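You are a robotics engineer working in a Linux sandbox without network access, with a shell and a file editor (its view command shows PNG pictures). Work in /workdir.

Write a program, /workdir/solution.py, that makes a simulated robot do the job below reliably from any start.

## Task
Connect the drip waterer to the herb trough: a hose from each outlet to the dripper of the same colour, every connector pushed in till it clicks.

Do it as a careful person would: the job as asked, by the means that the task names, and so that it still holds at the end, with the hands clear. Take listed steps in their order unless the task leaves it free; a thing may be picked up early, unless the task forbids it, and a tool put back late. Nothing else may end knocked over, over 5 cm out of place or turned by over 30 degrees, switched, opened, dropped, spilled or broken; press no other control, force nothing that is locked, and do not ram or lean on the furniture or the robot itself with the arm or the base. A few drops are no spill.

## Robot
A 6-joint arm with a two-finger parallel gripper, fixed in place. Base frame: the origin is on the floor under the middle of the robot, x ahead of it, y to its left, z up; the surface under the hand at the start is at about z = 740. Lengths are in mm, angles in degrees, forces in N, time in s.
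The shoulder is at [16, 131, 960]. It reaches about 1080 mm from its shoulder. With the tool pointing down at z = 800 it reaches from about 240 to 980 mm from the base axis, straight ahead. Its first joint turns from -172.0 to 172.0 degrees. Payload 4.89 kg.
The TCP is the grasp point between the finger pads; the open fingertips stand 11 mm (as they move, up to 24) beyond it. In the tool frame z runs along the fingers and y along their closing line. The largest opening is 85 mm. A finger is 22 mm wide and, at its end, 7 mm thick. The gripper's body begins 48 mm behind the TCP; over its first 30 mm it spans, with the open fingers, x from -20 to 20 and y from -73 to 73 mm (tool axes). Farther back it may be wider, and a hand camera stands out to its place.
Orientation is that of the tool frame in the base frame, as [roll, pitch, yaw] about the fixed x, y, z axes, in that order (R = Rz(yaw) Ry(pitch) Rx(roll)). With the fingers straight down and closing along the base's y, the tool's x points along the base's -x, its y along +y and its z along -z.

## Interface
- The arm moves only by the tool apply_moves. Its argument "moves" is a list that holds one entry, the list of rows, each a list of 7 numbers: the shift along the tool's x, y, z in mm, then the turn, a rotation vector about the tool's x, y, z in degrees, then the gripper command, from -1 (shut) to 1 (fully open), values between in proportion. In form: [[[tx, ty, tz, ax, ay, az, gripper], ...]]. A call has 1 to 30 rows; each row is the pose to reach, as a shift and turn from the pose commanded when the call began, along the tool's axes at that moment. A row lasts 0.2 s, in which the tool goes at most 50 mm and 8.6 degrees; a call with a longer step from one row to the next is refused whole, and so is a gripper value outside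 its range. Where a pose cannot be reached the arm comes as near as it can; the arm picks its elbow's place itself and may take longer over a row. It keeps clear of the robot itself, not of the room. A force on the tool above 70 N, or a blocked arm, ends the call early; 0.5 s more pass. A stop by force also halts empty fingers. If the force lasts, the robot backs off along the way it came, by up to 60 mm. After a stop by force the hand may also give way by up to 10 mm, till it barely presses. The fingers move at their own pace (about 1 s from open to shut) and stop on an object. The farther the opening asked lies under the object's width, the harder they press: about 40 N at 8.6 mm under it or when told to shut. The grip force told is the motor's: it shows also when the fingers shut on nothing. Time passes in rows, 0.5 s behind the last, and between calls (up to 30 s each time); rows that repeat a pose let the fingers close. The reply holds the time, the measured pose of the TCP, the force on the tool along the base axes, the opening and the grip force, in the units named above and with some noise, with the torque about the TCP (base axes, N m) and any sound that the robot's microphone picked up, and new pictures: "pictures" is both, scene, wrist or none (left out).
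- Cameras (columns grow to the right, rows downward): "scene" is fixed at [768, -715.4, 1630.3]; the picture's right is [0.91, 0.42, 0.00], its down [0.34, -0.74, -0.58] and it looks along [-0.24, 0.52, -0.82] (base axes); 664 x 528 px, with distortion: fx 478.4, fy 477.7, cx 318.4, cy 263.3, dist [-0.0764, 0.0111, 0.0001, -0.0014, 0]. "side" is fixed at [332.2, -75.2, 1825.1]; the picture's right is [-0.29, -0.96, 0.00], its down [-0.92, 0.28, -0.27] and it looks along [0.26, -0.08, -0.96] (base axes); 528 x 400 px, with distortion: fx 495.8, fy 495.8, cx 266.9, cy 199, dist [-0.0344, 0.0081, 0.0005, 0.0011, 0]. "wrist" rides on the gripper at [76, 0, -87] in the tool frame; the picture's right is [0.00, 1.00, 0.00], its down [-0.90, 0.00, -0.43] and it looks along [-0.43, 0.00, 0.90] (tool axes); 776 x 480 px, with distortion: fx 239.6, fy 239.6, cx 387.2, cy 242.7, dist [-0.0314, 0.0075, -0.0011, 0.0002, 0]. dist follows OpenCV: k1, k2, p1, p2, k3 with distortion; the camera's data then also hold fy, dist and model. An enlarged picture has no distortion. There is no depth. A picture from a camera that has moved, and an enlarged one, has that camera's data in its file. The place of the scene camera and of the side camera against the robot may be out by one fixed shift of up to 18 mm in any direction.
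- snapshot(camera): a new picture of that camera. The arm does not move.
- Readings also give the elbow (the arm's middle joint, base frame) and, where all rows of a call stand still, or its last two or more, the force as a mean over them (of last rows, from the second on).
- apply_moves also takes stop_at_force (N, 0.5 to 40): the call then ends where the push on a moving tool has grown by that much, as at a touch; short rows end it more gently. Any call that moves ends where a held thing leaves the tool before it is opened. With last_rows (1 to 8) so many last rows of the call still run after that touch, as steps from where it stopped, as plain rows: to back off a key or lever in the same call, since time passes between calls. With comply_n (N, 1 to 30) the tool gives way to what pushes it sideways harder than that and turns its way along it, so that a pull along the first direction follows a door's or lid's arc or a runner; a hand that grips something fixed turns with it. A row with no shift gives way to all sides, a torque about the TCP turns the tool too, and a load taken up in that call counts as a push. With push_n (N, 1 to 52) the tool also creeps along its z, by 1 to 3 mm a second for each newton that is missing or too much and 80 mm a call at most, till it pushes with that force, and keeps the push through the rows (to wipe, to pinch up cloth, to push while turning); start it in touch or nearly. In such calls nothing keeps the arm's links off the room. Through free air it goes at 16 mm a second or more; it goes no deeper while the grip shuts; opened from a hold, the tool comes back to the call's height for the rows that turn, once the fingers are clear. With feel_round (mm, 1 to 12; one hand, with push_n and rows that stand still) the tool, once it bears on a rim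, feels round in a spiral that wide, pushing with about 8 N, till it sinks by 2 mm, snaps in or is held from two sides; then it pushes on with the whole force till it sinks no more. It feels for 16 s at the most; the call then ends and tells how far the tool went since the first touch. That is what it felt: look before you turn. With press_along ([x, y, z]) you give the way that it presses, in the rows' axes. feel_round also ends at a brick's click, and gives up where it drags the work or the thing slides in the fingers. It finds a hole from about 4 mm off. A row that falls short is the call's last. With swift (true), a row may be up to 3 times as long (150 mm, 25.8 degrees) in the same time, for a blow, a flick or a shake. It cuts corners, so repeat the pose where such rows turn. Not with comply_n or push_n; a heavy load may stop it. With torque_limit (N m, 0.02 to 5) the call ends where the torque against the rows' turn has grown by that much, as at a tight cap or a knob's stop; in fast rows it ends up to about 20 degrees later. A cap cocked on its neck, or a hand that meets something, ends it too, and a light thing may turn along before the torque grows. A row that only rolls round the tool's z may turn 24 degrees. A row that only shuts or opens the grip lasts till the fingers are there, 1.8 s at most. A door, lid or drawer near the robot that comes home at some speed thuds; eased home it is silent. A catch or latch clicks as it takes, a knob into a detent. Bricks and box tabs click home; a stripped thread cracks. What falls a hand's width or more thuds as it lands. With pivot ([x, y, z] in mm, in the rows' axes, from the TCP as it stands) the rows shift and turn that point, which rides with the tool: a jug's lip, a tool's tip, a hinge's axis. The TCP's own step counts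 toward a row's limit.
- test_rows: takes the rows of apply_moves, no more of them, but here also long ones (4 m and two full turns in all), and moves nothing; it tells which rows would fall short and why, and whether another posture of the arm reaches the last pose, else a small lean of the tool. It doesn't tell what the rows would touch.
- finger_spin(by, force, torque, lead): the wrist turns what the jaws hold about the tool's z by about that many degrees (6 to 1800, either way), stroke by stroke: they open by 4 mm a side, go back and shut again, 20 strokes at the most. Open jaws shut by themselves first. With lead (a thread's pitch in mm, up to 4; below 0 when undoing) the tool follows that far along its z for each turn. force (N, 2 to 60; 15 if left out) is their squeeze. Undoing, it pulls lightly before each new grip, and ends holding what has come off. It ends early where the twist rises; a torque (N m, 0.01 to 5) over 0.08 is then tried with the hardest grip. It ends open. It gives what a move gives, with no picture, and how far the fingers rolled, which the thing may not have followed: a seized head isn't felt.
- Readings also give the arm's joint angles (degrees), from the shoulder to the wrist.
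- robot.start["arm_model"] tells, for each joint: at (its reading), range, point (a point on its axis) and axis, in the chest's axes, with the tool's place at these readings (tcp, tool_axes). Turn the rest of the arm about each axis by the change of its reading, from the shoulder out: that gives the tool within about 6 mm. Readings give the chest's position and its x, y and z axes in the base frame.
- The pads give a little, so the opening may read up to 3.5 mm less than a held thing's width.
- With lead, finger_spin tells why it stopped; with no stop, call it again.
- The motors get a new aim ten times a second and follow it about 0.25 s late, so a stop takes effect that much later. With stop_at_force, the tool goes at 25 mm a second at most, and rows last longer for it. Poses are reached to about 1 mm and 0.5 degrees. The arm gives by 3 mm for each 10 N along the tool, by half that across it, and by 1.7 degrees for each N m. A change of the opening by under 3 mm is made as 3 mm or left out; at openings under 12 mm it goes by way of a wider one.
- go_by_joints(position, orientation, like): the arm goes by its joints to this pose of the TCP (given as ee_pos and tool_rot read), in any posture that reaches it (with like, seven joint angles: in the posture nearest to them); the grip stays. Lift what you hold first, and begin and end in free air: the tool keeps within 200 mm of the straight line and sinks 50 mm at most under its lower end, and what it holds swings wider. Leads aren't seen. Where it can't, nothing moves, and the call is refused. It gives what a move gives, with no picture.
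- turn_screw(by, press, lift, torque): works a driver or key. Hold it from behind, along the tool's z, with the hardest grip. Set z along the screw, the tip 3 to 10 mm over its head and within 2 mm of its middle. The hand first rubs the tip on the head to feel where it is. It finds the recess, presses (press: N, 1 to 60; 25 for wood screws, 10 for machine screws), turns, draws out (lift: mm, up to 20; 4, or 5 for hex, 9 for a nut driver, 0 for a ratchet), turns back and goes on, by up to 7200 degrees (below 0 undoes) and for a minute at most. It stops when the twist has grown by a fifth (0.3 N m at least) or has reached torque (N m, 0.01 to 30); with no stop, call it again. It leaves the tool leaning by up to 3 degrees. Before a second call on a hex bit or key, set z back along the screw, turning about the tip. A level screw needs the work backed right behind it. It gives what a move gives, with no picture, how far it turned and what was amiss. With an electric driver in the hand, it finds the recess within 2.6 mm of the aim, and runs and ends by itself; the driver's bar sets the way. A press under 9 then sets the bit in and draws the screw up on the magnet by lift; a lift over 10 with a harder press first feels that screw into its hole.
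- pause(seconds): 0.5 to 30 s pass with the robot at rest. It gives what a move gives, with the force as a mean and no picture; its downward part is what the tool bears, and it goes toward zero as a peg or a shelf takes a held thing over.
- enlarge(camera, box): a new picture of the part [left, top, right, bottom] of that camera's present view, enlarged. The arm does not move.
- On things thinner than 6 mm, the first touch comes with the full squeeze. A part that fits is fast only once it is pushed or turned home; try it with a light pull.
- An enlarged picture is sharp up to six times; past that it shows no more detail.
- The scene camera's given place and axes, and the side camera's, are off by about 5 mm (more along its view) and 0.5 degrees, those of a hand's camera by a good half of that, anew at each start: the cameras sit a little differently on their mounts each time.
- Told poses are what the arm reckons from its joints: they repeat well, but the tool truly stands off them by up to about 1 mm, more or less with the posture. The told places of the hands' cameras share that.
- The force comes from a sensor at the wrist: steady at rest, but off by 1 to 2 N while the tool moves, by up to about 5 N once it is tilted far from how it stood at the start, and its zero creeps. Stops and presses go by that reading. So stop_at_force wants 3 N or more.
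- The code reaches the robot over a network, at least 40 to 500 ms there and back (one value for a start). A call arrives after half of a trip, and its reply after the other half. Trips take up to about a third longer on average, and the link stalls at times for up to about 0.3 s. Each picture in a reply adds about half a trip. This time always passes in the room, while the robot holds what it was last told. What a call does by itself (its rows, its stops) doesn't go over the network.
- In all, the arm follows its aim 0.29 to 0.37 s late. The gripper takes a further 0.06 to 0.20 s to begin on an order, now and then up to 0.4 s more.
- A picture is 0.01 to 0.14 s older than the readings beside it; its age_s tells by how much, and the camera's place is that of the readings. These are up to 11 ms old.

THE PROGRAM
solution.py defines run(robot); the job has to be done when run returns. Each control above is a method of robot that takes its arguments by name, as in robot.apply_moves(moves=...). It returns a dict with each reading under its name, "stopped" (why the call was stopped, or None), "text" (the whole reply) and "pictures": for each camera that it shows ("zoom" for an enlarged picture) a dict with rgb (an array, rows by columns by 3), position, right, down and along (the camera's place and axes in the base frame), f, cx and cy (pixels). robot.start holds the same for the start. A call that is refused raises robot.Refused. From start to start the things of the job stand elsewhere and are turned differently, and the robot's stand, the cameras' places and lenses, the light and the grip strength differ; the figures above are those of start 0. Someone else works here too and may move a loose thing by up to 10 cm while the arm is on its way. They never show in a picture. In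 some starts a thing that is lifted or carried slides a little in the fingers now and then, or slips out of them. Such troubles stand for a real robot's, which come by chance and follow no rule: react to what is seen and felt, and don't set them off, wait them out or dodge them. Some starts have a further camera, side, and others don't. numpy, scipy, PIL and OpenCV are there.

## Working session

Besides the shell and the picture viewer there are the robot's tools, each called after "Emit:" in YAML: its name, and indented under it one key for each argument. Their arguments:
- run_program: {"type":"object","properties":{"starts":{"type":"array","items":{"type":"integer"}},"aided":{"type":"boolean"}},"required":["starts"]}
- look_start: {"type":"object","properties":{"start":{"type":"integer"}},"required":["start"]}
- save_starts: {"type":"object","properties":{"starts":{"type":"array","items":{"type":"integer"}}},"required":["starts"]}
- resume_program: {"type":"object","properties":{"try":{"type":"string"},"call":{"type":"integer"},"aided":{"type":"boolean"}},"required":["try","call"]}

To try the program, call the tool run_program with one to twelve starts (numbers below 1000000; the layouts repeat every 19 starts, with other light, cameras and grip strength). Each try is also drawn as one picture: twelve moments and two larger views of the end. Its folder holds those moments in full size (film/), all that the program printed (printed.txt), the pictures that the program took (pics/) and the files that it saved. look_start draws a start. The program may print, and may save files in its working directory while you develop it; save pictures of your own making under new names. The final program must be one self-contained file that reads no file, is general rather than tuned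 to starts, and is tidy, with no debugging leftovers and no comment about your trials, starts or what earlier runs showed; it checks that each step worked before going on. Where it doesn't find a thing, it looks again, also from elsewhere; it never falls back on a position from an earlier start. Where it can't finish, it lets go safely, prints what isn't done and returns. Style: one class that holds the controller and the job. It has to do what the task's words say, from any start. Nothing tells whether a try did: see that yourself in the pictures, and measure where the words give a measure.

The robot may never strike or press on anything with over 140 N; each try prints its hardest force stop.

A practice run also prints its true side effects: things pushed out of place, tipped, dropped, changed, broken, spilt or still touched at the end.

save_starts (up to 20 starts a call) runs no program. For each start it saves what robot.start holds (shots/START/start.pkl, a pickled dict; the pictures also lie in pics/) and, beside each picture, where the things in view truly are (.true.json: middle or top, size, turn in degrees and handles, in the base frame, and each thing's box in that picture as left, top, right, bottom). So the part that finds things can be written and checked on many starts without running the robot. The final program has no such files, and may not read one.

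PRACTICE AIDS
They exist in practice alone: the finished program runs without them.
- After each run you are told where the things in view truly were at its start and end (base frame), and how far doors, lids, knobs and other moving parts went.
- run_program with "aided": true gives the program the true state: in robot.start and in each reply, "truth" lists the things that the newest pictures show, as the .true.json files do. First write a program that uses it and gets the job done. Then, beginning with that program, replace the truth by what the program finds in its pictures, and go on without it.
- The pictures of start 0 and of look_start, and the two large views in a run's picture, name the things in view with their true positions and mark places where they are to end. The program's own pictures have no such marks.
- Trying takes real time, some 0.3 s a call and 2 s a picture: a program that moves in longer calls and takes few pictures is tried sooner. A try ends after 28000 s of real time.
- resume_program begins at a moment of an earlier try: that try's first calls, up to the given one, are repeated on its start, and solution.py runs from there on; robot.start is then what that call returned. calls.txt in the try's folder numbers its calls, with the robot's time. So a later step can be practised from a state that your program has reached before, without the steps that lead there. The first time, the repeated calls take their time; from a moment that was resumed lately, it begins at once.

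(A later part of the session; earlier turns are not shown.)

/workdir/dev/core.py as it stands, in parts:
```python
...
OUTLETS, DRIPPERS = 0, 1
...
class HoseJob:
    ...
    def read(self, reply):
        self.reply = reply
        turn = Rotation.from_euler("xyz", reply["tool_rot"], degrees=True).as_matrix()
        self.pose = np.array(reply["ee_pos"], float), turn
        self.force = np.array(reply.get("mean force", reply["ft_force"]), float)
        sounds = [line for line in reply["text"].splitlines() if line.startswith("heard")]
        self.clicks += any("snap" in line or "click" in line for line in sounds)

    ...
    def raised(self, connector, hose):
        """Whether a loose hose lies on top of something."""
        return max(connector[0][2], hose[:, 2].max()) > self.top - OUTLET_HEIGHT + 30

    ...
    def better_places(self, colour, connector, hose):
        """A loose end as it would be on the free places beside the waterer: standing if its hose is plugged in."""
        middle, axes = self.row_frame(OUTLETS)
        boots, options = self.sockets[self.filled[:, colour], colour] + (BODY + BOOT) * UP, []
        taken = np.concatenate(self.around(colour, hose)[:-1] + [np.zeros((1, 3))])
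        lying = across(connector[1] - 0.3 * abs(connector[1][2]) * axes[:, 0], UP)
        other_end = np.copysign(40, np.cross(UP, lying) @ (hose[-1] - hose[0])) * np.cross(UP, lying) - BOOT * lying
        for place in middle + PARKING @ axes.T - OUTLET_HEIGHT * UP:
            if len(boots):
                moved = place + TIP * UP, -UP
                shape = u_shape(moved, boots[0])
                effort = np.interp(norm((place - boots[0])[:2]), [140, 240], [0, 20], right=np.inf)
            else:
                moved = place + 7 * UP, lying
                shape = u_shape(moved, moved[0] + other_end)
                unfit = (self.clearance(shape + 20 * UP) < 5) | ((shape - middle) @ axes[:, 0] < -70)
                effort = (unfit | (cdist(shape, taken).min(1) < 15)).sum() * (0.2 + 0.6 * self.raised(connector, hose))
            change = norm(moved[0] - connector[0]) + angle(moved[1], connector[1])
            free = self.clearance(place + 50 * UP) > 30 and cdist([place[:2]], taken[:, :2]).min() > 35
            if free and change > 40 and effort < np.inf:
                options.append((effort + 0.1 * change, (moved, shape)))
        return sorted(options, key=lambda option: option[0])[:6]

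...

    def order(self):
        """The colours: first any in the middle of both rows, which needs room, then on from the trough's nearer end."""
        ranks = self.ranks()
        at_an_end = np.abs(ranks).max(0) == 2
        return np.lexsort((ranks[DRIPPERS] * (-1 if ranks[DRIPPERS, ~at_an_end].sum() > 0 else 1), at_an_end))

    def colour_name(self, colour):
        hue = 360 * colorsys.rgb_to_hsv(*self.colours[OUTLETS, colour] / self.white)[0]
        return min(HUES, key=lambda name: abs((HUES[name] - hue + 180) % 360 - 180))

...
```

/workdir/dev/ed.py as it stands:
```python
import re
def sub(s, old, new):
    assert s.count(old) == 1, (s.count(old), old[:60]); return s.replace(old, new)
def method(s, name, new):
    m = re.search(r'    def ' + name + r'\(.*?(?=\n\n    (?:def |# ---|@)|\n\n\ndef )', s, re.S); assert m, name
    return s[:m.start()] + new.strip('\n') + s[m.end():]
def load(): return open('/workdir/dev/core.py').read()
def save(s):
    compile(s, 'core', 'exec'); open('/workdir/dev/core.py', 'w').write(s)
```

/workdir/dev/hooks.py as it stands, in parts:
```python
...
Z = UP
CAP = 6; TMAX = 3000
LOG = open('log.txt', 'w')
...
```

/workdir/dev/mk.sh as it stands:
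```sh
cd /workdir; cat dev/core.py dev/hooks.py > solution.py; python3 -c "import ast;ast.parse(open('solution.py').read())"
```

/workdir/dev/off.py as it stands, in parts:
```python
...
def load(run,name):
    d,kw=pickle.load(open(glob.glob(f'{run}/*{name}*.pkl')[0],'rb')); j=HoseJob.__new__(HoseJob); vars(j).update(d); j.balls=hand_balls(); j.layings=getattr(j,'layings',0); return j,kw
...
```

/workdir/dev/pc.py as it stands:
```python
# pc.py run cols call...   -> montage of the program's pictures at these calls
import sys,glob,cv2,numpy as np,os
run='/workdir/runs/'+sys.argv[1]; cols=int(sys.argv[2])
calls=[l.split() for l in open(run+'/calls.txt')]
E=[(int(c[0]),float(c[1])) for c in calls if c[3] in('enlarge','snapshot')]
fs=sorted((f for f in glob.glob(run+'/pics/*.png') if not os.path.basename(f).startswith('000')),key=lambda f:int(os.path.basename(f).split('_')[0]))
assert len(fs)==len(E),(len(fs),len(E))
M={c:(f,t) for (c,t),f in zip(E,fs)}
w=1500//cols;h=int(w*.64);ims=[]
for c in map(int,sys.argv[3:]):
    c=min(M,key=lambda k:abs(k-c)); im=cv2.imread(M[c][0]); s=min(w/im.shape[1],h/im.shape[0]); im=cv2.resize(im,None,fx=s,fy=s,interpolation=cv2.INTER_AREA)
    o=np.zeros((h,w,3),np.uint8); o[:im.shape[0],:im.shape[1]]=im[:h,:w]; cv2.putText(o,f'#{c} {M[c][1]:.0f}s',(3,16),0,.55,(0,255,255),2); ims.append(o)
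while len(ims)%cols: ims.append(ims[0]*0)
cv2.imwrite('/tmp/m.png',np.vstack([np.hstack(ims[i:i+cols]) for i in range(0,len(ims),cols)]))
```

View /tmp/m1.png

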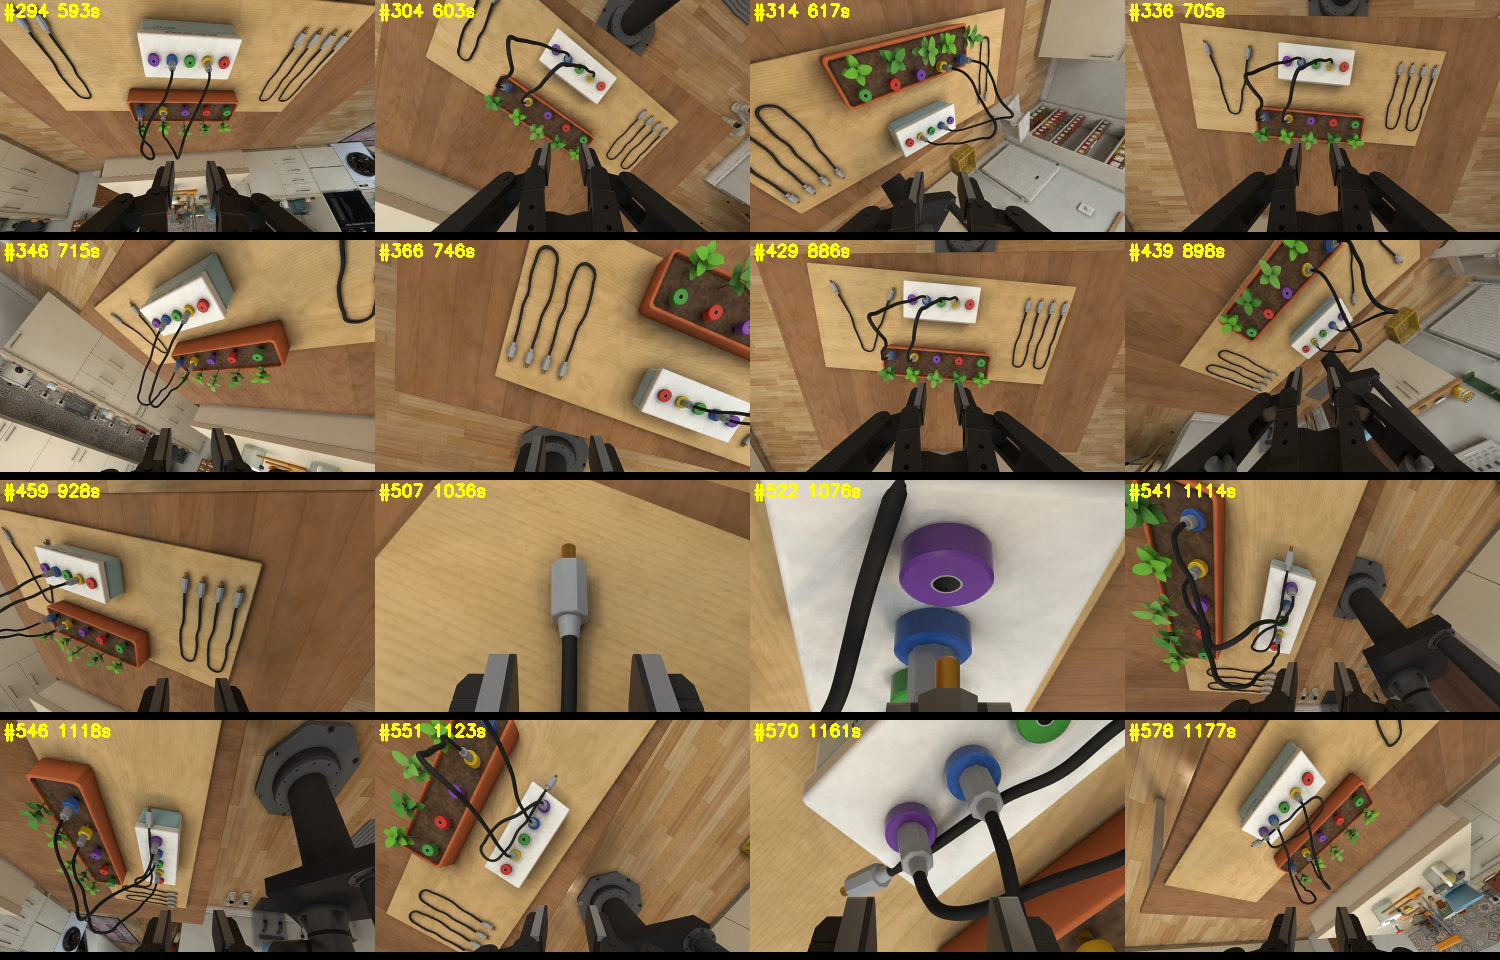

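View /tmp/m.png

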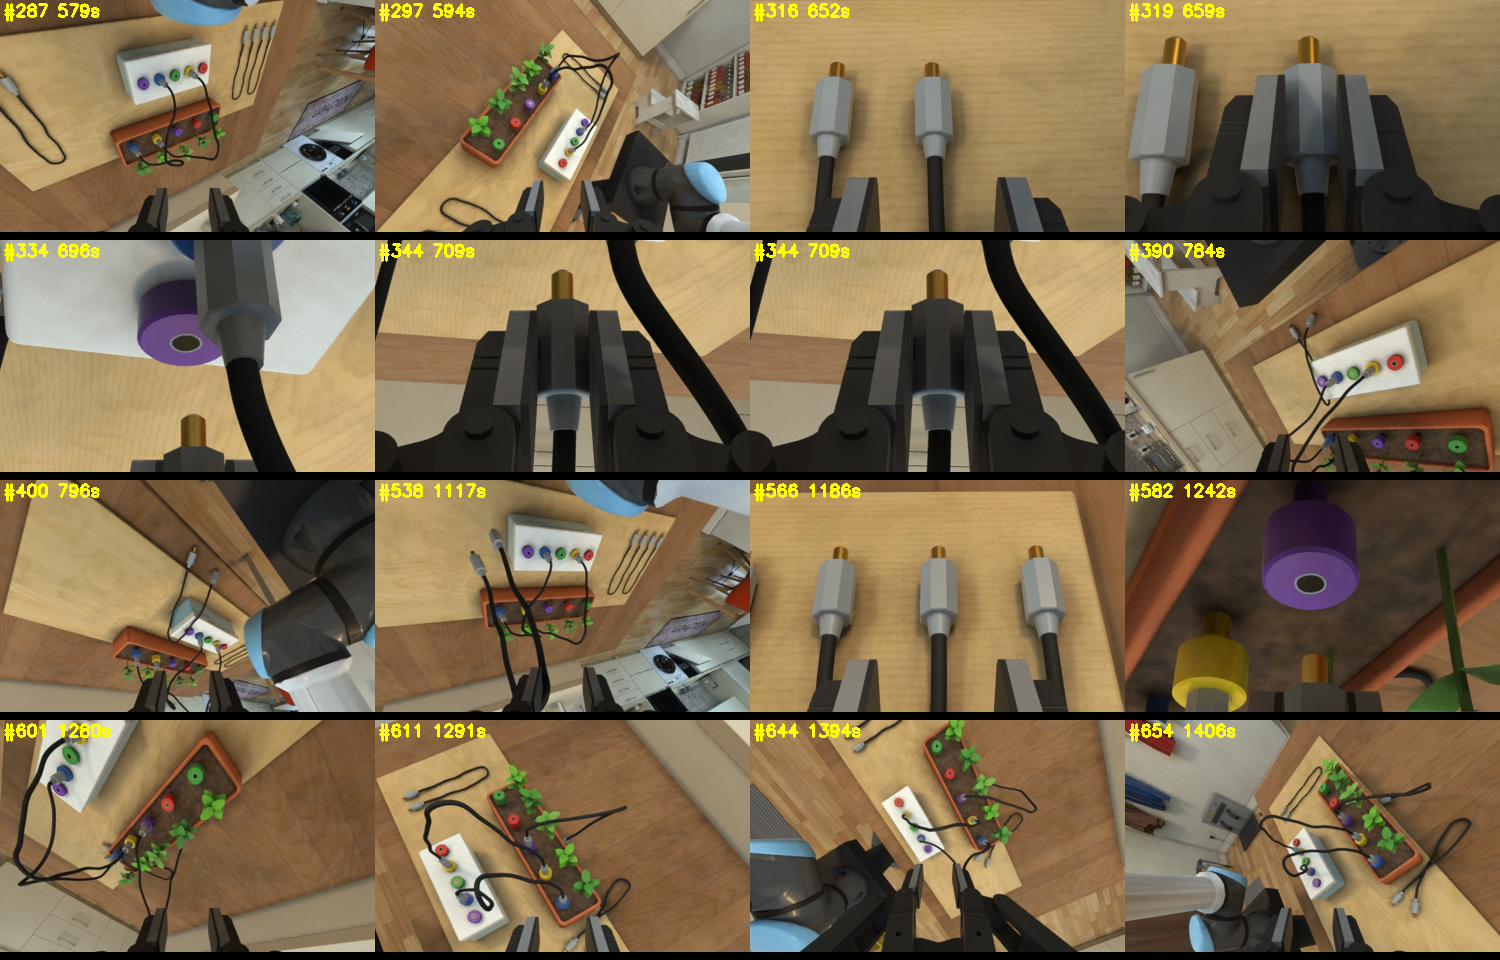

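```bash
cd /workdir; sed -n '334,392p' runs/025_start121/calls.txt | cut -c1-100 | awk '{printf "%s:%s:%s ", $1,$2,substr($4,1,3); for(i=5;i<=NF;i++) printf "%s ", $i} END{print ""}'; ls runs/025_start121/film; python3 dev/pc.py 025_start121 3 335 344 390 395 400 405 410 415 420 425 440 460
```

```text
334:695.6:enl 335:696.0:enl 336:699.0:app 337:700.4:app 338:701.9:app 339:703.4:app 340:704.8:app 341:706.1:app 342:707.5:app 343:708.8:app 344:709.1:enl 345:712.1:app 346:713.6:app 347:715.0:app 348:716.5:app 349:718.0:app 350:719.2:app 351:720.7:app 352:722.2:app 353:723.6:app 354:725.1:app 355:726.2:app 356:727.6:app 357:729.1:app 358:730.6:app 359:732.0:app 360:733.1:app 361:734.7:app 362:736.1:app 363:737.6:app 364:739.1:app 365:740.5:app 366:742.0:app 367:743.4:app 368:744.9:app 369:746.4:app 370:747.9:app 371:750.0:app 372:751.5:app 373:753.0:app 374:754.4:app 375:755.9:app 376:757.3:app 377:758.8:app 378:760.1:app 379:763.1:app 380:764.7:app 381:766.1:app 382:767.8:app 383:769.3:app 384:771.5:app 385:773.4:app 386:778.4:app 387:780.3:app 388:782.8:app 389:784.1:app 390:784.3:enl 391:784.7:enl 392:786.0:app 
00_0s.png
01_87s.png
02_199s.png
03_420s.png
04_791s.png
05_1116s.png
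06_1373s.png
07_1875s.png
08_2602s.png
09_3226s.png
10_3777s.png
11_4313s.png
```

View /tmp/m.png

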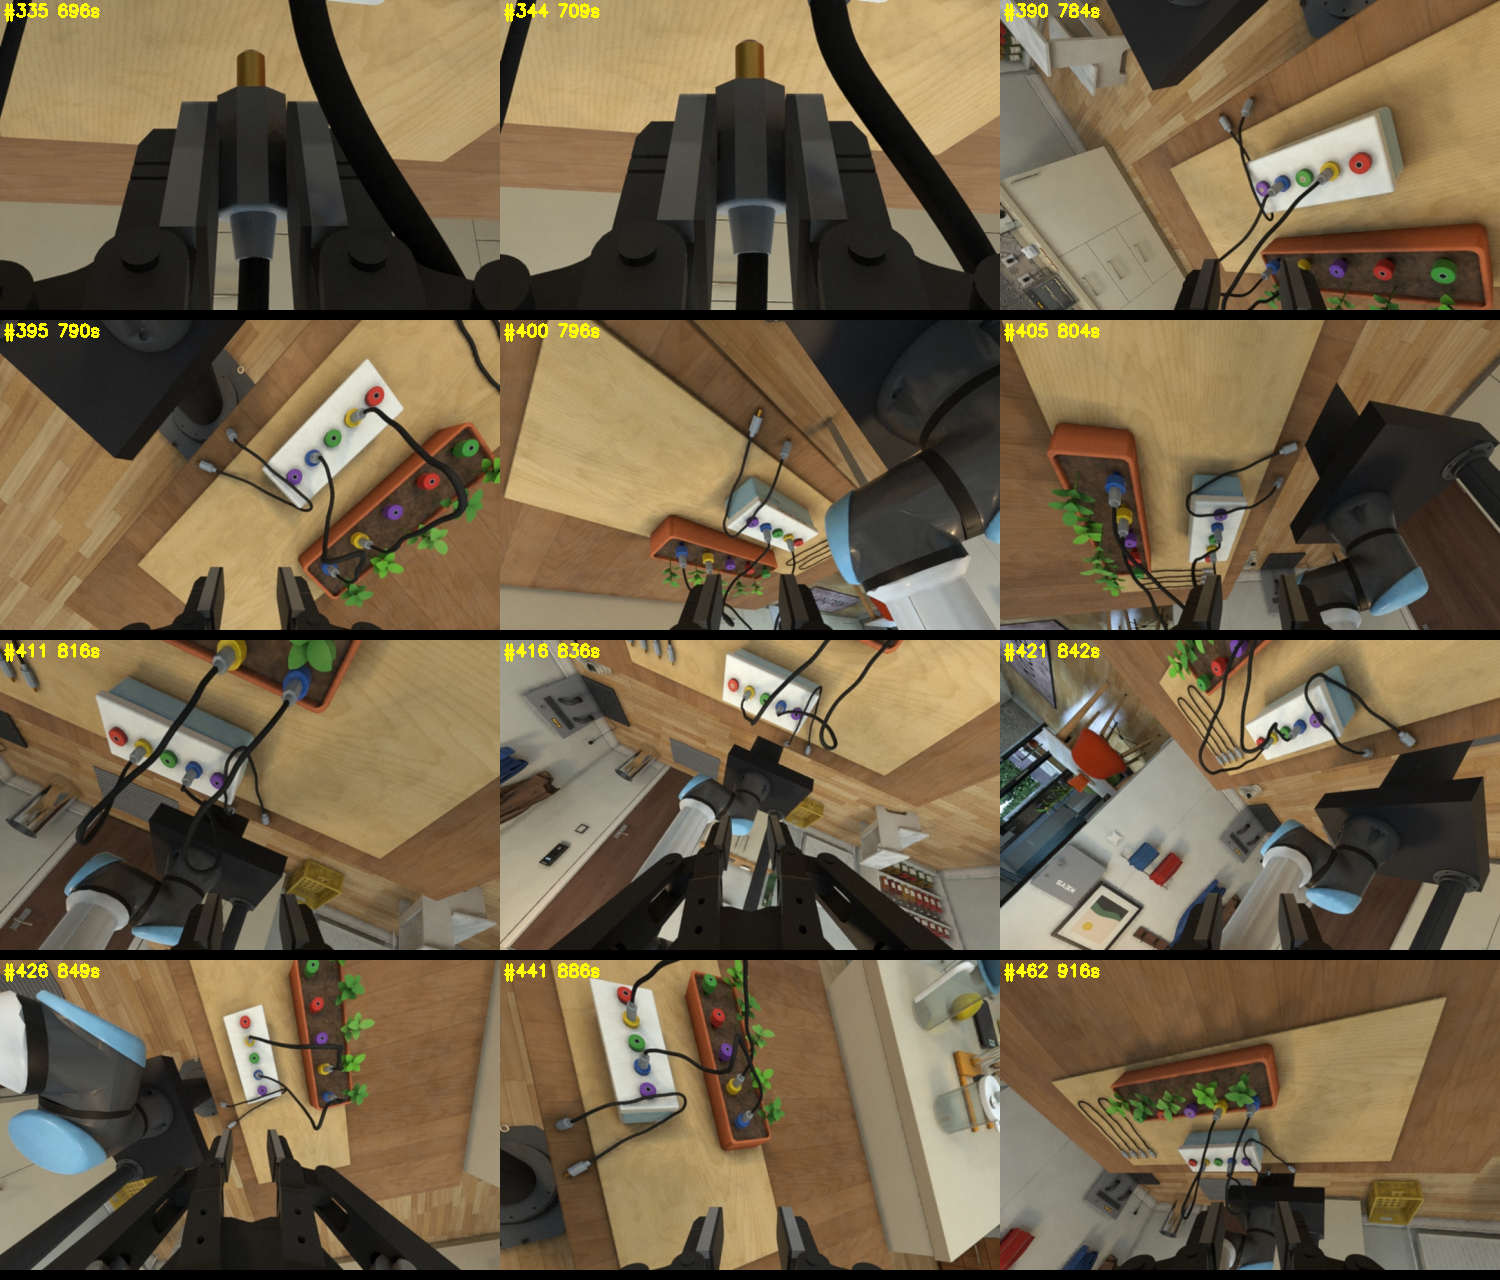

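```bash
cd /workdir; python3 dev/pc.py 025_start126 4 352 362 381 384 396 451 467 477 493 572 586 640 655 710 869 933 997 1007 1016 1060; cp /tmp/m.png /tmp/m1.png; python3 dev/pc.py 025_start124 4 592 602 620 623 631 632 640 658 668 696 706 883
```

```text
(no output)
```

View /tmp/m1.png

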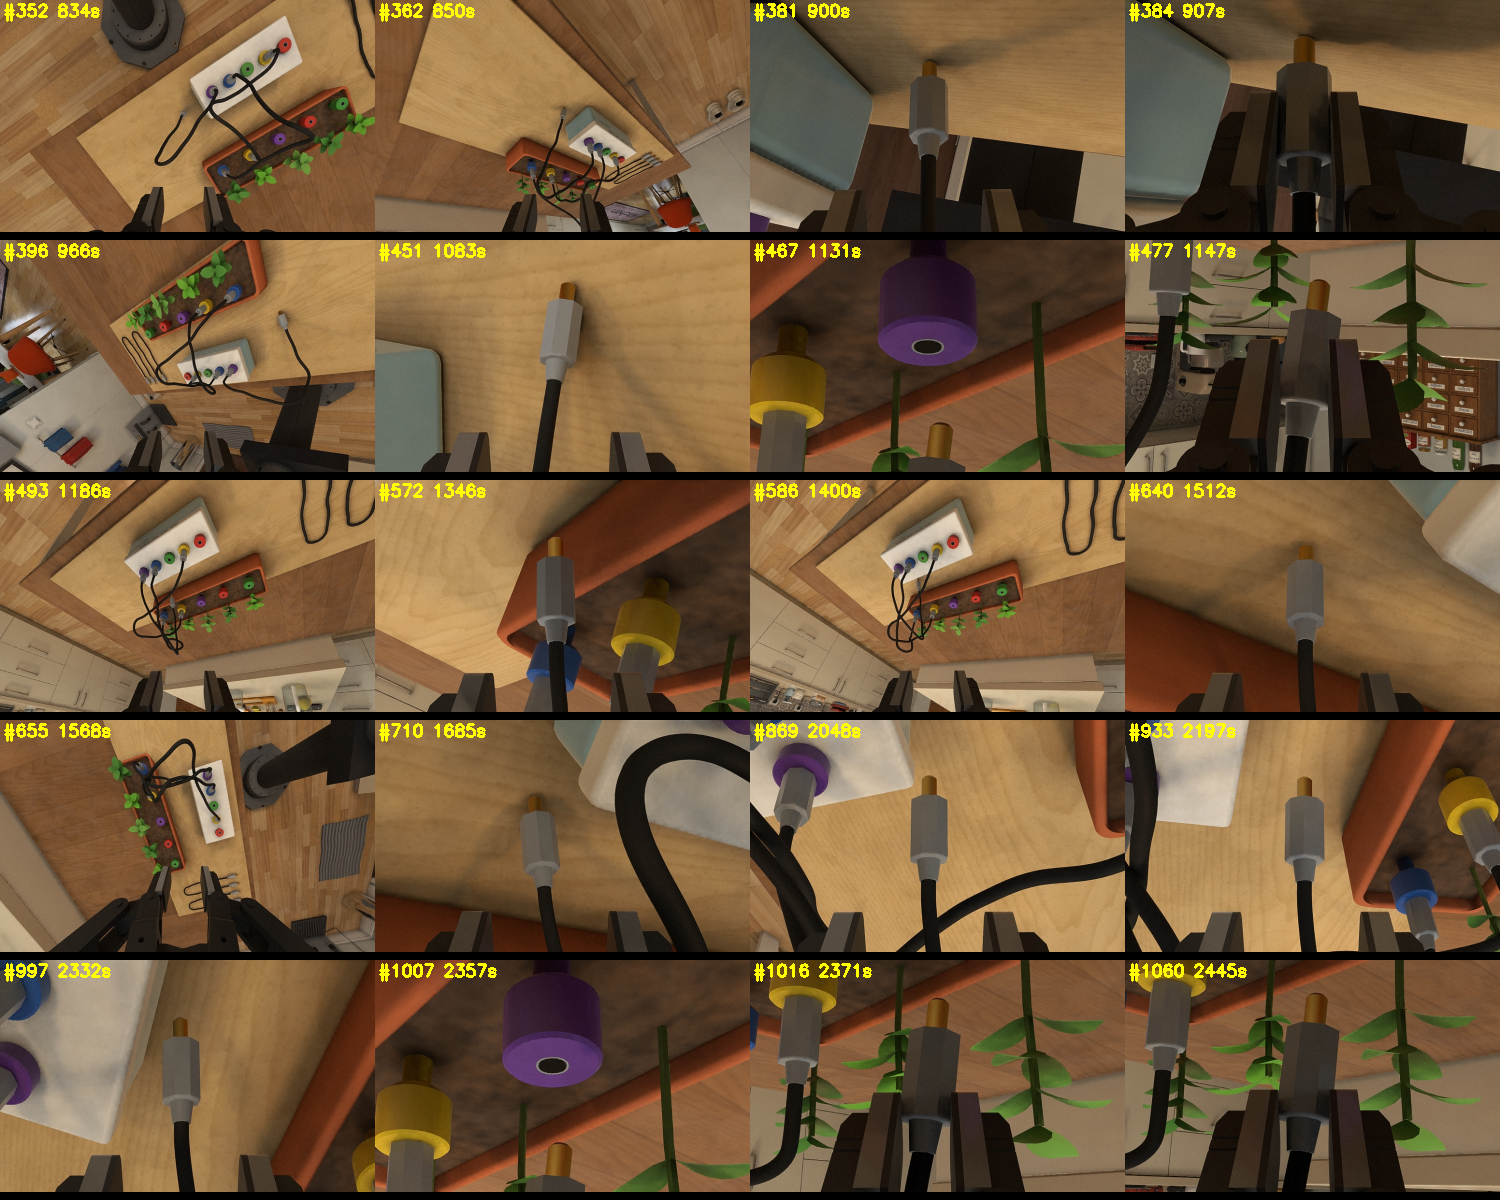

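View /tmp/m.png

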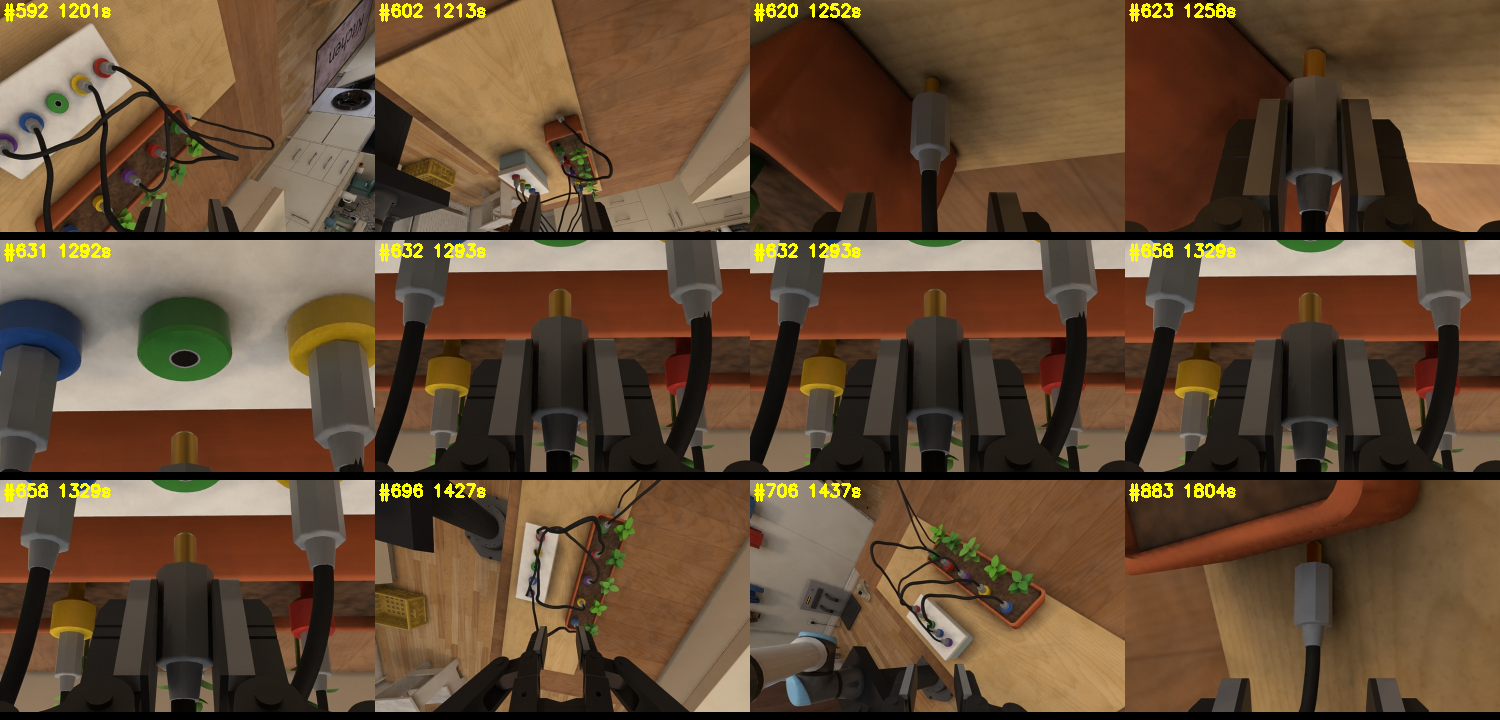

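```bash
cd /workdir; cat > /tmp/e4.py <<'EOF'
exec(open('/workdir/dev/ed.py').read()); s=load()
s=method(s,'order','''    def order(self):
        """The colours: first any in the middle of both rows, which needs room, then each side from its outer outlet."""
        ranks = self.ranks()
        at_an_end = np.abs(ranks).max(0) == 2
        side = np.sign(ranks.sum(0)) * (-1 if ranks[DRIPPERS, ~at_an_end].sum() > 0 else 1)
        return np.lexsort((-np.abs(ranks[OUTLETS]), side, at_an_end))
''')
s=sub(s,'''                effort = (unfit | (cdist(shape, taken).min(1) < 15)).sum() * (0.2 + 0.6 * self.raised(connector, hose))
''','''                unfit |= cdist(shape, taken).min(1) < 15
                effort = 0.8 * unfit.sum() if self.raised(connector, hose) else 0.2 * unfit.sum() + 25
''')
save(s)
EOF
python3 /tmp/e4.py; sh dev/mk.sh; sed -i 's/^CAP = 6; TMAX = 3000/CAP = 8; TMAX = 3000/' dev/hooks.py; sh dev/mk.sh; python3 - <<'EOF'
exec(open('/workdir/dev/off.py').read())
for r in ('020_start110','020_start111','020_start112','020_start113'):
    j,kw=load('runs/'+r,'007*plan1') if glob.glob('runs/'+r+'/007*plan1*') else load('runs/'+r,'008*plan1'); print([j.colour_name(c) for c in j.order()])
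EOF
cat dev/lg.sh
```

```text
['yellow', 'purple', 'blue', 'red', 'green']
['yellow', 'purple', 'blue', 'red', 'green']
['yellow', 'purple', 'blue', 'red', 'green']
['yellow', 'purple', 'blue', 'red', 'green']
# lg.sh run [from] [to]
grep -v '^ ' $1/log.txt | grep -v ' survey \| cands ' | sed -n "${2:-1},${3:-999}p" | cut -c1-${W:-210}
```

Emit:
run_program:
  starts: [135,136,140,142,143,145]
  aided: false

```text
start 135: the program ran to its end; ended at 1680 s after 775 calls; force stops 0; side effects: none; picture: runs/026_start135/film.png
truly, at the start (base frame, mm): drip hose middle [672.0, -464.0, 754.0]; hose connector middle [608.0, -362.0, 757.0], turned -139.0 degrees; hose connector middle [578.0, -388.0, 757.0], turned -139.0 degrees; drip hose middle [611.0, -517.0, 754.0]; hose connector middle [548.0, -415.0, 757.0], turned -139.0 degrees; hose connector middle [518.0, -441.0, 757.0], turned -139.0 degrees; drip hose middle [551.0, -569.0, 754.0]; hose connector middle [488.0, -467.0, 757.0], turned -139.0 degrees; hose connector middle [458.0, -494.0, 757.0], turned -139.0 degrees; drip hose middle [202.0, -877.0, 754.0]; hose connector middle [139.0, -775.0, 757.0], turned -139.0 degrees; hose connector middle [109.0, -801.0, 757.0], turned -139.0 degrees; drip hose middle [135.0, -936.0, 754.0]; hose connector middle [72.0, -834.0, 757.0], turned -139.0 degrees; hose connector middle [42.0, -861.0, 757.0], turned -139.0 degrees; drip waterer middle [324.0, -651.0, 792.0], turned -139.0 degrees
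truly, at the end (base frame, mm): drip hose middle [437.0, -663.0, 956.0]; hose connector middle [483.0, -726.0, 847.0], turned 161.0 degrees; hose connector middle [384.0, -600.0, 845.0], turned -136.0 degrees; drip hose middle [429.0, -678.0, 946.0]; hose connector middle [324.0, -652.0, 844.0], turned -106.0 degrees; hose connector middle [535.0, -680.0, 847.0], turned -149.0 degrees; drip hose middle [374.0, -728.0, 954.0]; hose connector middle [378.0, -818.0, 847.0], turned 162.0 degrees; hose connector middle [355.0, -627.0, 845.0], turned 125.0 degrees; drip hose middle [382.0, -696.0, 916.0]; hose connector middle [264.0, -705.0, 845.0], turned -146.0 degrees; hose connector middle [430.0, -772.0, 847.0], turned -165.0 degrees; drip hose middle [308.0, -773.0, 950.0]; hose connector middle [325.0, -864.0, 847.0], turned -136.0 degrees; hose connector middle [294.0, -679.0, 845.0], turned -150.0 degrees; herb trough middle [446.0, -790.0, 822.0], turned -139.0 degrees
Blue hose: a loose end had to be laid in a better place; looking again.
The purple hose has clicked in at both ends.
The blue hose has clicked in at both ends.
The green hose has clicked in at both ends.
The yellow hose has clicked in at both ends.
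The red hose has clicked in at both ends.

start 136: the program ran to its end; ended at 1450 s after 701 calls; force stops 0; side effects: none; picture: runs/026_start136/film.png
truly, at the start (base frame, mm): drip hose middle [800.0, -109.0, 754.0]; hose connector middle [727.0, -14.0, 757.0], turned -133.0 degrees; hose connector middle [700.0, -43.0, 757.0], turned -133.0 degrees; drip hose middle [745.0, -167.0, 754.0]; hose connector middle [673.0, -72.0, 757.0], turned -133.0 degrees; hose connector middle [645.0, -101.0, 757.0], turned -133.0 degrees; drip hose middle [690.0, -226.0, 754.0]; hose connector middle [618.0, -130.0, 757.0], turned -133.0 degrees; hose connector middle [590.0, -159.0, 757.0], turned -133.0 degrees; drip hose middle [372.0, -564.0, 754.0]; hose connector middle [299.0, -469.0, 757.0], turned -133.0 degrees; hose connector middle [272.0, -498.0, 757.0], turned -133.0 degrees; drip hose middle [310.0, -630.0, 754.0]; hose connector middle [238.0, -535.0, 757.0], turned -133.0 degrees; hose connector middle [210.0, -564.0, 757.0], turned -133.0 degrees; drip waterer middle [472.0, -329.0, 792.0], turned -133.0 degrees
truly, at the end (base frame, mm): drip hose middle [583.0, -335.0, 955.0]; hose connector middle [637.0, -389.0, 847.0], turned 162.0 degrees; hose connector middle [527.0, -272.0, 845.0], turned -136.0 degrees; drip hose middle [579.0, -359.0, 941.0]; hose connector middle [472.0, -330.0, 845.0], turned -134.0 degrees; hose connector middle [685.0, -338.0, 847.0], turned -134.0 degrees; drip hose middle [487.0, -416.0, 935.0]; hose connector middle [541.0, -490.0, 847.0], turned 163.0 degrees; hose connector middle [500.0, -301.0, 845.0], turned -179.0 degrees; drip hose middle [538.0, -370.0, 912.0]; hose connector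 middle [418.0, -387.0, 845.0], turned -146.0 degrees; hose connector middle [589.0, -440.0, 847.0], turned -156.0 degrees; drip hose middle [486.0, -444.0, 948.0]; hose connector middle [493.0, -541.0, 847.0], turned -122.0 degrees; hose connector middle [444.0, -359.0, 845.0], turned 151.0 degrees; herb trough middle [607.0, -456.0, 822.0], turned -133.0 degrees
The purple hose has clicked in at both ends, but was not seen all along.
The blue hose has clicked in at both ends.
The green hose has clicked in at both ends.
The yellow hose has clicked in at both ends.
The red hose has clicked in at both ends.

start 140: the program ran to its end; ended at 2792 s after 1179 calls; force stops 0; side effects: none; picture: runs/026_start140/film.png
truly, at the start (base frame, mm): drip hose middle [483.0, 441.0, 754.0]; hose connector middle [365.0, 460.0, 757.0], turned -90.0 degrees; hose connector middle [365.0, 420.0, 757.0], turned -90.0 degrees; drip hose middle [483.0, 361.0, 754.0]; hose connector middle [365.0, 380.0, 757.0], turned -90.0 degrees; hose connector middle [365.0, 340.0, 757.0], turned -90.0 degrees; drip hose middle [484.0, 281.0, 754.0]; hose connector middle [365.0, 300.0, 757.0], turned -90.0 degrees; hose connector middle [366.0, 260.0, 757.0], turned -90.0 degrees; drip hose middle [486.0, -184.0, 754.0]; hose connector middle [367.0, -165.0, 757.0], turned -90.0 degrees; hose connector middle [367.0, -205.0, 757.0], turned -90.0 degrees; drip hose middle [486.0, -274.0, 754.0]; hose connector middle [368.0, -255.0, 757.0], turned -90.0 degrees; hose connector middle [368.0, -295.0, 757.0], turned -90.0 degrees; drip waterer middle [396.0, 55.0, 792.0], turned -90.0 degrees
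truly, at the end (base frame, mm): drip hose middle [492.0, 106.0, 940.0]; hose connector middle [398.0, 55.0, 845.0], turned -12.0 degrees; hose connector middle [557.0, 195.0, 847.0], turned -119.0 degrees; drip hose middle [477.0, 143.0, 958.0]; hose connector middle [398.0, 134.0, 845.0], turned 14.0 degrees; hose connector middle [557.0, 126.0, 847.0], turned 39.0 degrees; drip hose middle [506.0, 79.0, 907.0]; hose connector middle [557.0, -14.0, 847.0], turned -150.0 degrees; hose connector middle [398.0, 95.0, 845.0], turned 150.0 degrees; drip hose middle [485.0, 81.0, 888.0]; hose connector middle [398.0, -25.0, 846.0], turned -21.0 degrees; hose connector middle [558.0, 55.0, 847.0], turned -125.0 degrees; drip hose middle [474.0, -66.0, 936.0]; hose connector middle [557.0, -84.0, 847.0], turned -102.0 degrees; hose connector middle [398.0, 13.0, 845.0], turned -38.0 degrees; herb trough middle [581.0, 56.0, 822.0], turned -90.0 degrees
Purple hose: a loose end had to be laid in a better place; looking again.
Blue hose: a connector is no longer where it was seen; looking again.
Red hose: a loose end had to be laid in a better place; looking again.
Red hose: a loose end had to be laid in a better place; looking again.
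Red hose: the fingers missed a connector; looking again.
Red hose: a loose end had to be laid in a better place; looking again.
The red hose has clicked in at both ends.
The yellow hose has clicked in at both ends.
The green hose has clicked in at both ends.
The blue hose has clicked in at both ends.
The purple hose has clicked in at both ends.

start 142: the program ran to its end; ended at 1426 s after 684 calls; force stops 0; side effects: none; picture: runs/026_start142/film.png
truly, at the start (base frame, mm): drip hose middle [642.0, -373.0, 754.0]; hose connector middle [581.0, -270.0, 757.0], turned -140.0 degrees; hose connector middle [551.0, -295.0, 757.0], turned -140.0 degrees; drip hose middle [581.0, -424.0, 754.0]; hose connector middle [520.0, -321.0, 757.0], turned -140.0 degrees; hose connector middle [490.0, -347.0, 757.0], turned -140.0 degrees; drip hose middle [520.0, -476.0, 754.0]; hose connector middle [459.0, -373.0, 757.0], turned -140.0 degrees; hose connector middle [429.0, -399.0, 757.0], turned -140.0 degrees; drip hose middle [165.0, -776.0, 754.0]; hose connector middle [104.0, -673.0, 757.0], turned -140.0 degrees; hose connector middle [74.0, -699.0, 757.0], turned -140.0 degrees; drip hose middle [96.0, -834.0, 754.0]; hose connector middle [35.0, -731.0, 757.0], turned -140.0 degrees; hose connector middle [5.0, -757.0, 757.0], turned -140.0 degrees; drip waterer middle [291.0, -554.0, 792.0], turned -140.0 degrees
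truly, at the end (base frame, mm): drip hose middle [397.0, -572.0, 957.0]; hose connector middle [448.0, -631.0, 847.0], turned 142.0 degrees; hose connector middle [352.0, -503.0, 845.0], turned -152.0 degrees; drip hose middle [389.0, -600.0, 938.0]; hose connector middle [291.0, -554.0, 845.0], turned -122.0 degrees; hose connector middle [501.0, -587.0, 847.0], turned -149.0 degrees; drip hose middle [336.0, -633.0, 947.0]; hose connector middle [341.0, -722.0, 847.0], turned 164.0 degrees; hose connector middle [322.0, -529.0, 845.0], turned 144.0 degrees; drip hose middle [349.0, -603.0, 923.0]; hose connector middle [231.0, -606.0, 845.0], turned -144.0 degrees; hose connector middle [394.0, -677.0, 847.0], turned -154.0 degrees; drip hose middle [297.0, -670.0, 947.0]; hose connector middle [288.0, -767.0, 847.0], turned -151.0 degrees; hose connector middle [260.0, -580.0, 845.0], turned 160.0 degrees; drip waterer middle [291.0, -554.0, 792.0], turned -140.0 degrees
The purple hose has clicked in at both ends, but was not seen all along.
The blue hose has clicked in at both ends.
The green hose has clicked in at both ends.
The yellow hose has clicked in at both ends.
The red hose has clicked in at both ends.

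start 143: the program ran to its end; ended at 1501 s after 680 calls; force stops 0; side effects: none; picture: runs/026_start143/film.png
truly, at the start (base frame, mm): drip hose middle [608.0, 222.0, 754.0]; hose connector middle [490.0, 239.0, 757.0], turned -89.0 degrees; hose connector middle [491.0, 199.0, 757.0], turned -89.0 degrees; drip hose middle [610.0, 142.0, 754.0]; hose connector middle [492.0, 159.0, 757.0], turned -89.0 degrees; hose connector middle [492.0, 119.0, 757.0], turned -89.0 degrees; drip hose middle [612.0, 62.0, 754.0]; hose connector middle [493.0, 79.0, 757.0], turned -89.0 degrees; hose connector middle [494.0, 39.0, 757.0], turned -89.0 degrees; drip hose middle [622.0, -403.0, 754.0]; hose connector middle [504.0, -386.0, 757.0], turned -89.0 degrees; hose connector middle [505.0, -426.0, 757.0], turned -89.0 degrees; drip hose middle [624.0, -493.0, 754.0]; hose connector middle [506.0, -476.0, 757.0], turned -89.0 degrees; hose connector middle [507.0, -516.0, 757.0], turned -89.0 degrees; drip waterer middle [528.0, -165.0, 792.0], turned -89.0 degrees
truly, at the end (base frame, mm): drip hose middle [611.0, -90.0, 956.0]; hose connector middle [688.0, -92.0, 847.0], turned -144.0 degrees; hose connector middle [527.0, -86.0, 845.0], turned -91.0 degrees; drip hose middle [619.0, -105.0, 946.0]; hose connector middle [529.0, -166.0, 845.0], turned -63.0 degrees; hose connector middle [686.0, -22.0, 847.0], turned -89.0 degrees; drip hose middle [606.0, -205.0, 942.0]; hose connector middle [691.0, -231.0, 847.0], turned -152.0 degrees; hose connector middle [528.0, -126.0, 845.0], turned -125.0 degrees; drip hose middle [596.0, -175.0, 929.0]; hose connector middle [531.0, -245.0, 845.0], turned -100.0 degrees; hose connector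 middle [690.0, -162.0, 846.0], turned 41.0 degrees; drip hose middle [618.0, -235.0, 949.0]; hose connector middle [692.0, -301.0, 847.0], turned -94.0 degrees; hose connector middle [529.0, -206.0, 845.0], turned -109.0 degrees; herb trough middle [714.0, -161.0, 822.0], turned -89.0 degrees
The purple hose has clicked in at both ends.
The blue hose has clicked in at both ends.
The green hose has clicked in at both ends.
The yellow hose has clicked in at both ends.
The red hose has clicked in at both ends.

start 145: the program ran to its end; ended at 1632 s after 765 calls; force stops 0; side effects: none; picture: runs/026_start145/film.png
truly, at the start (base frame, mm): drip hose middle [645.0, 482.0, 754.0]; hose connector middle [527.0, 500.0, 757.0], turned -89.0 degrees; hose connector middle [527.0, 460.0, 757.0], turned -89.0 degrees; drip hose middle [647.0, 402.0, 754.0]; hose connector middle [528.0, 420.0, 757.0], turned -89.0 degrees; hose connector middle [529.0, 380.0, 757.0], turned -89.0 degrees; drip hose middle [648.0, 322.0, 754.0]; hose connector middle [530.0, 340.0, 757.0], turned -89.0 degrees; hose connector middle [531.0, 300.0, 757.0], turned -89.0 degrees; drip hose middle [658.0, -142.0, 754.0]; hose connector middle [539.0, -125.0, 757.0], turned -89.0 degrees; hose connector middle [540.0, -165.0, 757.0], turned -89.0 degrees; drip hose middle [659.0, -232.0, 754.0]; hose connector middle [541.0, -215.0, 757.0], turned -89.0 degrees; hose connector middle [542.0, -255.0, 757.0], turned -89.0 degrees
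truly, at the end (base frame, mm): drip hose middle [639.0, 183.0, 947.0]; hose connector middle [723.0, 169.0, 847.0], turned -147.0 degrees; hose connector middle [563.0, 175.0, 845.0], turned -91.0 degrees; drip hose middle [661.0, 144.0, 938.0]; hose connector middle [564.0, 95.0, 845.0], turned -85.0 degrees; hose connector middle [722.0, 239.0, 847.0], turned -90.0 degrees; drip hose middle [639.0, 48.0, 939.0]; hose connector middle [727.0, 29.0, 847.0], turned -153.0 degrees; hose connector middle [565.0, 135.0, 845.0], turned -146.0 degrees; drip hose middle [637.0, 113.0, 913.0]; hose connector middle [566.0, 16.0, 845.0], turned -86.0 degrees; hose connector middle [725.0, 98.0, 847.0], turned -112.0 degrees; drip hose middle [656.0, 30.0, 945.0]; hose connector middle [728.0, -41.0, 847.0], turned -74.0 degrees; hose connector middle [565.0, 55.0, 845.0], turned -169.0 degrees
Blue hose: a connector is no longer where it was seen; looking again.
The red hose has clicked in at both ends.
The yellow hose has clicked in at both ends.
The green hose has clicked in at both ends.
The blue hose has clicked in at both ends.
The purple hose has clicked in at both ends, but was not seen all along.
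```

```bash
cd /workdir; cat > dev/lg4.sh <<'EOF'
# lg4.sh runs... : compact plan/landing/click log
for r in "$@"; do echo -n "${r##*start}: "; grep -v '^ ' $r/log.txt | grep 'TROUBLE\|LAY\|FAULT drop at\|PLAN\| B \|END\|CRASH\|CAPPED\|ROW\|Error\|CLICK\|STOP\|shoulder' | sed 's/^#\([0-9]*\) t[0-9]* //; s/TROUBLE /!/; s/a connector //; s/ lean / l/; s/ cost / c/; s/ detour 0//; s/ err.*//; s/  */ /g; s/\[ /[/g; s/PLAN2 \([a-z]*\) . from \[[^]]*\]/2/; s/PLAN1 /\n  /; s/from //; s/ dir.*//; s/FAULT drop at/DROP/; s/CLICK after \([0-9]*\) calls/k\1/; s/STOP in \([a-z_<]*\).*/S:\1/; s/follow<//; s/ g /g/; s/ h /h/' | paste -sd'|' | sed 's/||/\n/g' | cut -c1-${C:-2500}; done
EOF
sh dev/lg4.sh runs/026_*
```

```text
135: shoulder [-663 232 960]
  yellow D [-28 245 758] l50g180h-56 land [109 -143] detour 40 c74|k11|B [115 -144 774] tilt 14|2 l35g12h-56 c10|k11
  purple O [-28 -220 758] l70g-180h-11 land [19 -149] c46|k10|B [19 -151 774] tilt 14|2 l35g11h-41 c57|S:go<pinch<take|k11|S:go<let_go<plug|LAY [-29 -310 757] -> [-25 -220 758] at 6 [11 -311 774]g4|!a loose end had to be laid in a better place|S:go<let_go<recover
  blue D [-26 -214 758] l70g169h4 land [198 -222] detour 40 c72|k11|B [189 -220 774] tilt 14|2 l35g21h-11 c15|k10
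  red O [-24 366 761] l45g180h4 land [28 146] c37|k11|B [24 150 774] tilt 17|2 l35g-23h-56 c17|k11
  green D [-28 285 759] l45g180h-11 land [205 197] c47|k11|B [200 195 774] tilt 21|2 l35g-84h4 c23|k11|END 10 5 cpu 335
136: shoulder [-525 -41 960]
  yellow D [-28 245 757] l35g-180h-62 land [102 -138] detour 40 c68|k19|B [108 -136 774] tilt 16|2 l35g-35h-47 c7|k10
  purple O [-29 -220 757] l35g180h-17 land [12 -151] c28|k18|B [6 -152 774] tilt 19|2 l35g19h-32 c47|k25
  blue D [-29 -310 757] l35g180h13 land [207 -196] c45|k10|B [209 -191 774] tilt 21|2 l35g96h-32 c24|k10
  red O [-28 366 757] l35g180h-2 land [34 143] c42|k10|B [29 150 773] tilt 19|2 l35g-46h-62 c13|k10
  green D [-28 285 757] l65g180h-2 land [196 203] c60|k11|B [194 205 773] tilt 23|2 l35g-70h-2 c19|k9|END 10 4 cpu 270
140: shoulder [-337 -55 960]
  yellow D [-28 245 758] l35g180h-60 land [104 -139] detour 40 c65|k10|B [117 -142 774] tilt 13|2 l35g19h-75 c15|k9
  purple O [-28 -220 758] l35g-180h60 land [76 -116] detour 64 c70|k9|B [74 -101 774] tilt 18|LAY [74 -101 774] -> [50 -165 774] at 6 [92 -96 846]g96|!a loose end had to be laid in a better place|B [46 -117 772] tilt 32|2 l35g136h-45 c70|k10
  blue D [-28 -310 758] l35g180h0 land [193 -204] c30|!is no longer where it was seen
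  blue D [-27 -323 758] l35g-173h0 land [193 -204] c33|k10|B [188 -205 774] tilt 19|2 l35g62h75 c40|k37
  red O [-28 325 757] l35g180h105 land [54 127] c95|k17|S:go<let_go<plug|S:go<let_go<plug|S:go<let_go<plug|S:go<let_go<plug|S:go<let_go<plug|B [70 104 774] tilt 15|LAY [70 104 774] -> [50 164 774] at 18 [126 122 905]g-151|!a loose end had to be laid in a better place|B [58 102 772] tilt 26|LAY [58 102 772] -> [51 164 774] at 12 [92 136 870]g-88|!a loose end had to be laid in a better place|B [6 117 772] tilt 49|2 l35g-134h-60 c53|!the fingers missed a connector|B [9 113 769] tilt 45|LAY [9 113 769] -> [51 164 774] at 12 [83 138 847]g-123|!a loose end had to be laid in a better place|B [28 118 770] tilt 39|2 l55g-97h-45 c94|k10
  green D [-28 365 758] l35g-180h-30 land [231 196] detour 40 c58|k10|B [222 203 774] tilt 17|2 l30g-88h75 c55|k10|END 10 5 cpu 522
142: shoulder [-572 180 960]|S:travel<look_from<survey
  yellow D [-29 245 759] l35g180h-55 land [110 -144] detour 40 c62|k19|B [115 -141 774] tilt 16|2 l35g14h-55 c9|k10
  purple O [-28 -220 759] l45g180h-10 land [20 -149] c32|k10|B [26 -146 775] tilt 16|2 l30g25h-25 c58|k12
  blue D [-28 -310 759] l55g-180h-10 land [181 -209] c52|k11|B [182 -211 774] tilt 14|2 l35g51h-25 c18|k11
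  red O [-28 365 759] l35g180h-10 land [43 137] c32|k10|B [36 145 774] tilt 18|2 l35g-27h-55 c13|k11
  green D [-29 285 758] l35g180h-10 land [204 197] c33|k11|B [189 203 774] tilt 19|2 l35g-65h5 c19|k10|END 10 4 cpu 267
143: shoulder [-464 176 960]
  yellow D [-28 245 758] l35g180h-61 land [103 -138] detour 40 c63|k11|B [107 -134 774] tilt 15|2 l35g-34h-46 c6|k10
  purple O [-28 -220 758] l35g180h-16 land [13 -150] c25|k11|B [2 -151 774] tilt 16|2 l40g145h-46 c33|k11
  blue D [-28 -310 758] l35g-180h-1 land [192 -205] c34|k11|B [176 -211 773] tilt 20|2 l35g46h-16 c12|k10
  red O [-28 365 758] l35g180h-1 land [34 143] c36|k10|B [32 149 773] tilt 16|2 l35g-34h-46 c11|k11
  green D [-28 285 758] l35g180h-1 land [195 203] c40|k11|B [195 200 773] tilt 19|2 l35g-68h-1 c22|k10|END 10 5 cpu 274
145: shoulder [-506 -84 960]
  yellow D [-28 245 758] l35g180h-61 land [102 -138] detour 40 c65|k11|B [105 -132 774] tilt 17|2 l35g-25h-61 c6|k10
  purple O [-30 -219 758] l35g180h-1 land [30 -145] c24|k10|B [32 -145 774] tilt 15|2 l35g31h-31 c55|k11
  blue D [-30 -310 758] l35g-180h14 land [207 -195] c40|!is no longer where it was seen
  blue D [-28 -326 758] l35g-172h14 land [207 -195] c41|k11|B [211 -190 774] tilt 17|2 l35g98h-31 c21|k10
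  red O [-27 365 759] l40g180h-1 land [34 143] c38|k10|B [34 151 774] tilt 14|2 l35g-29h-61 c14|k11
  green D [-28 285 758] l45g180h-1 land [195 203] c81|k11|B [190 201 774] tilt 19|2 l35g-58h-1 c21|k11|END 10 4 cpu 318
```

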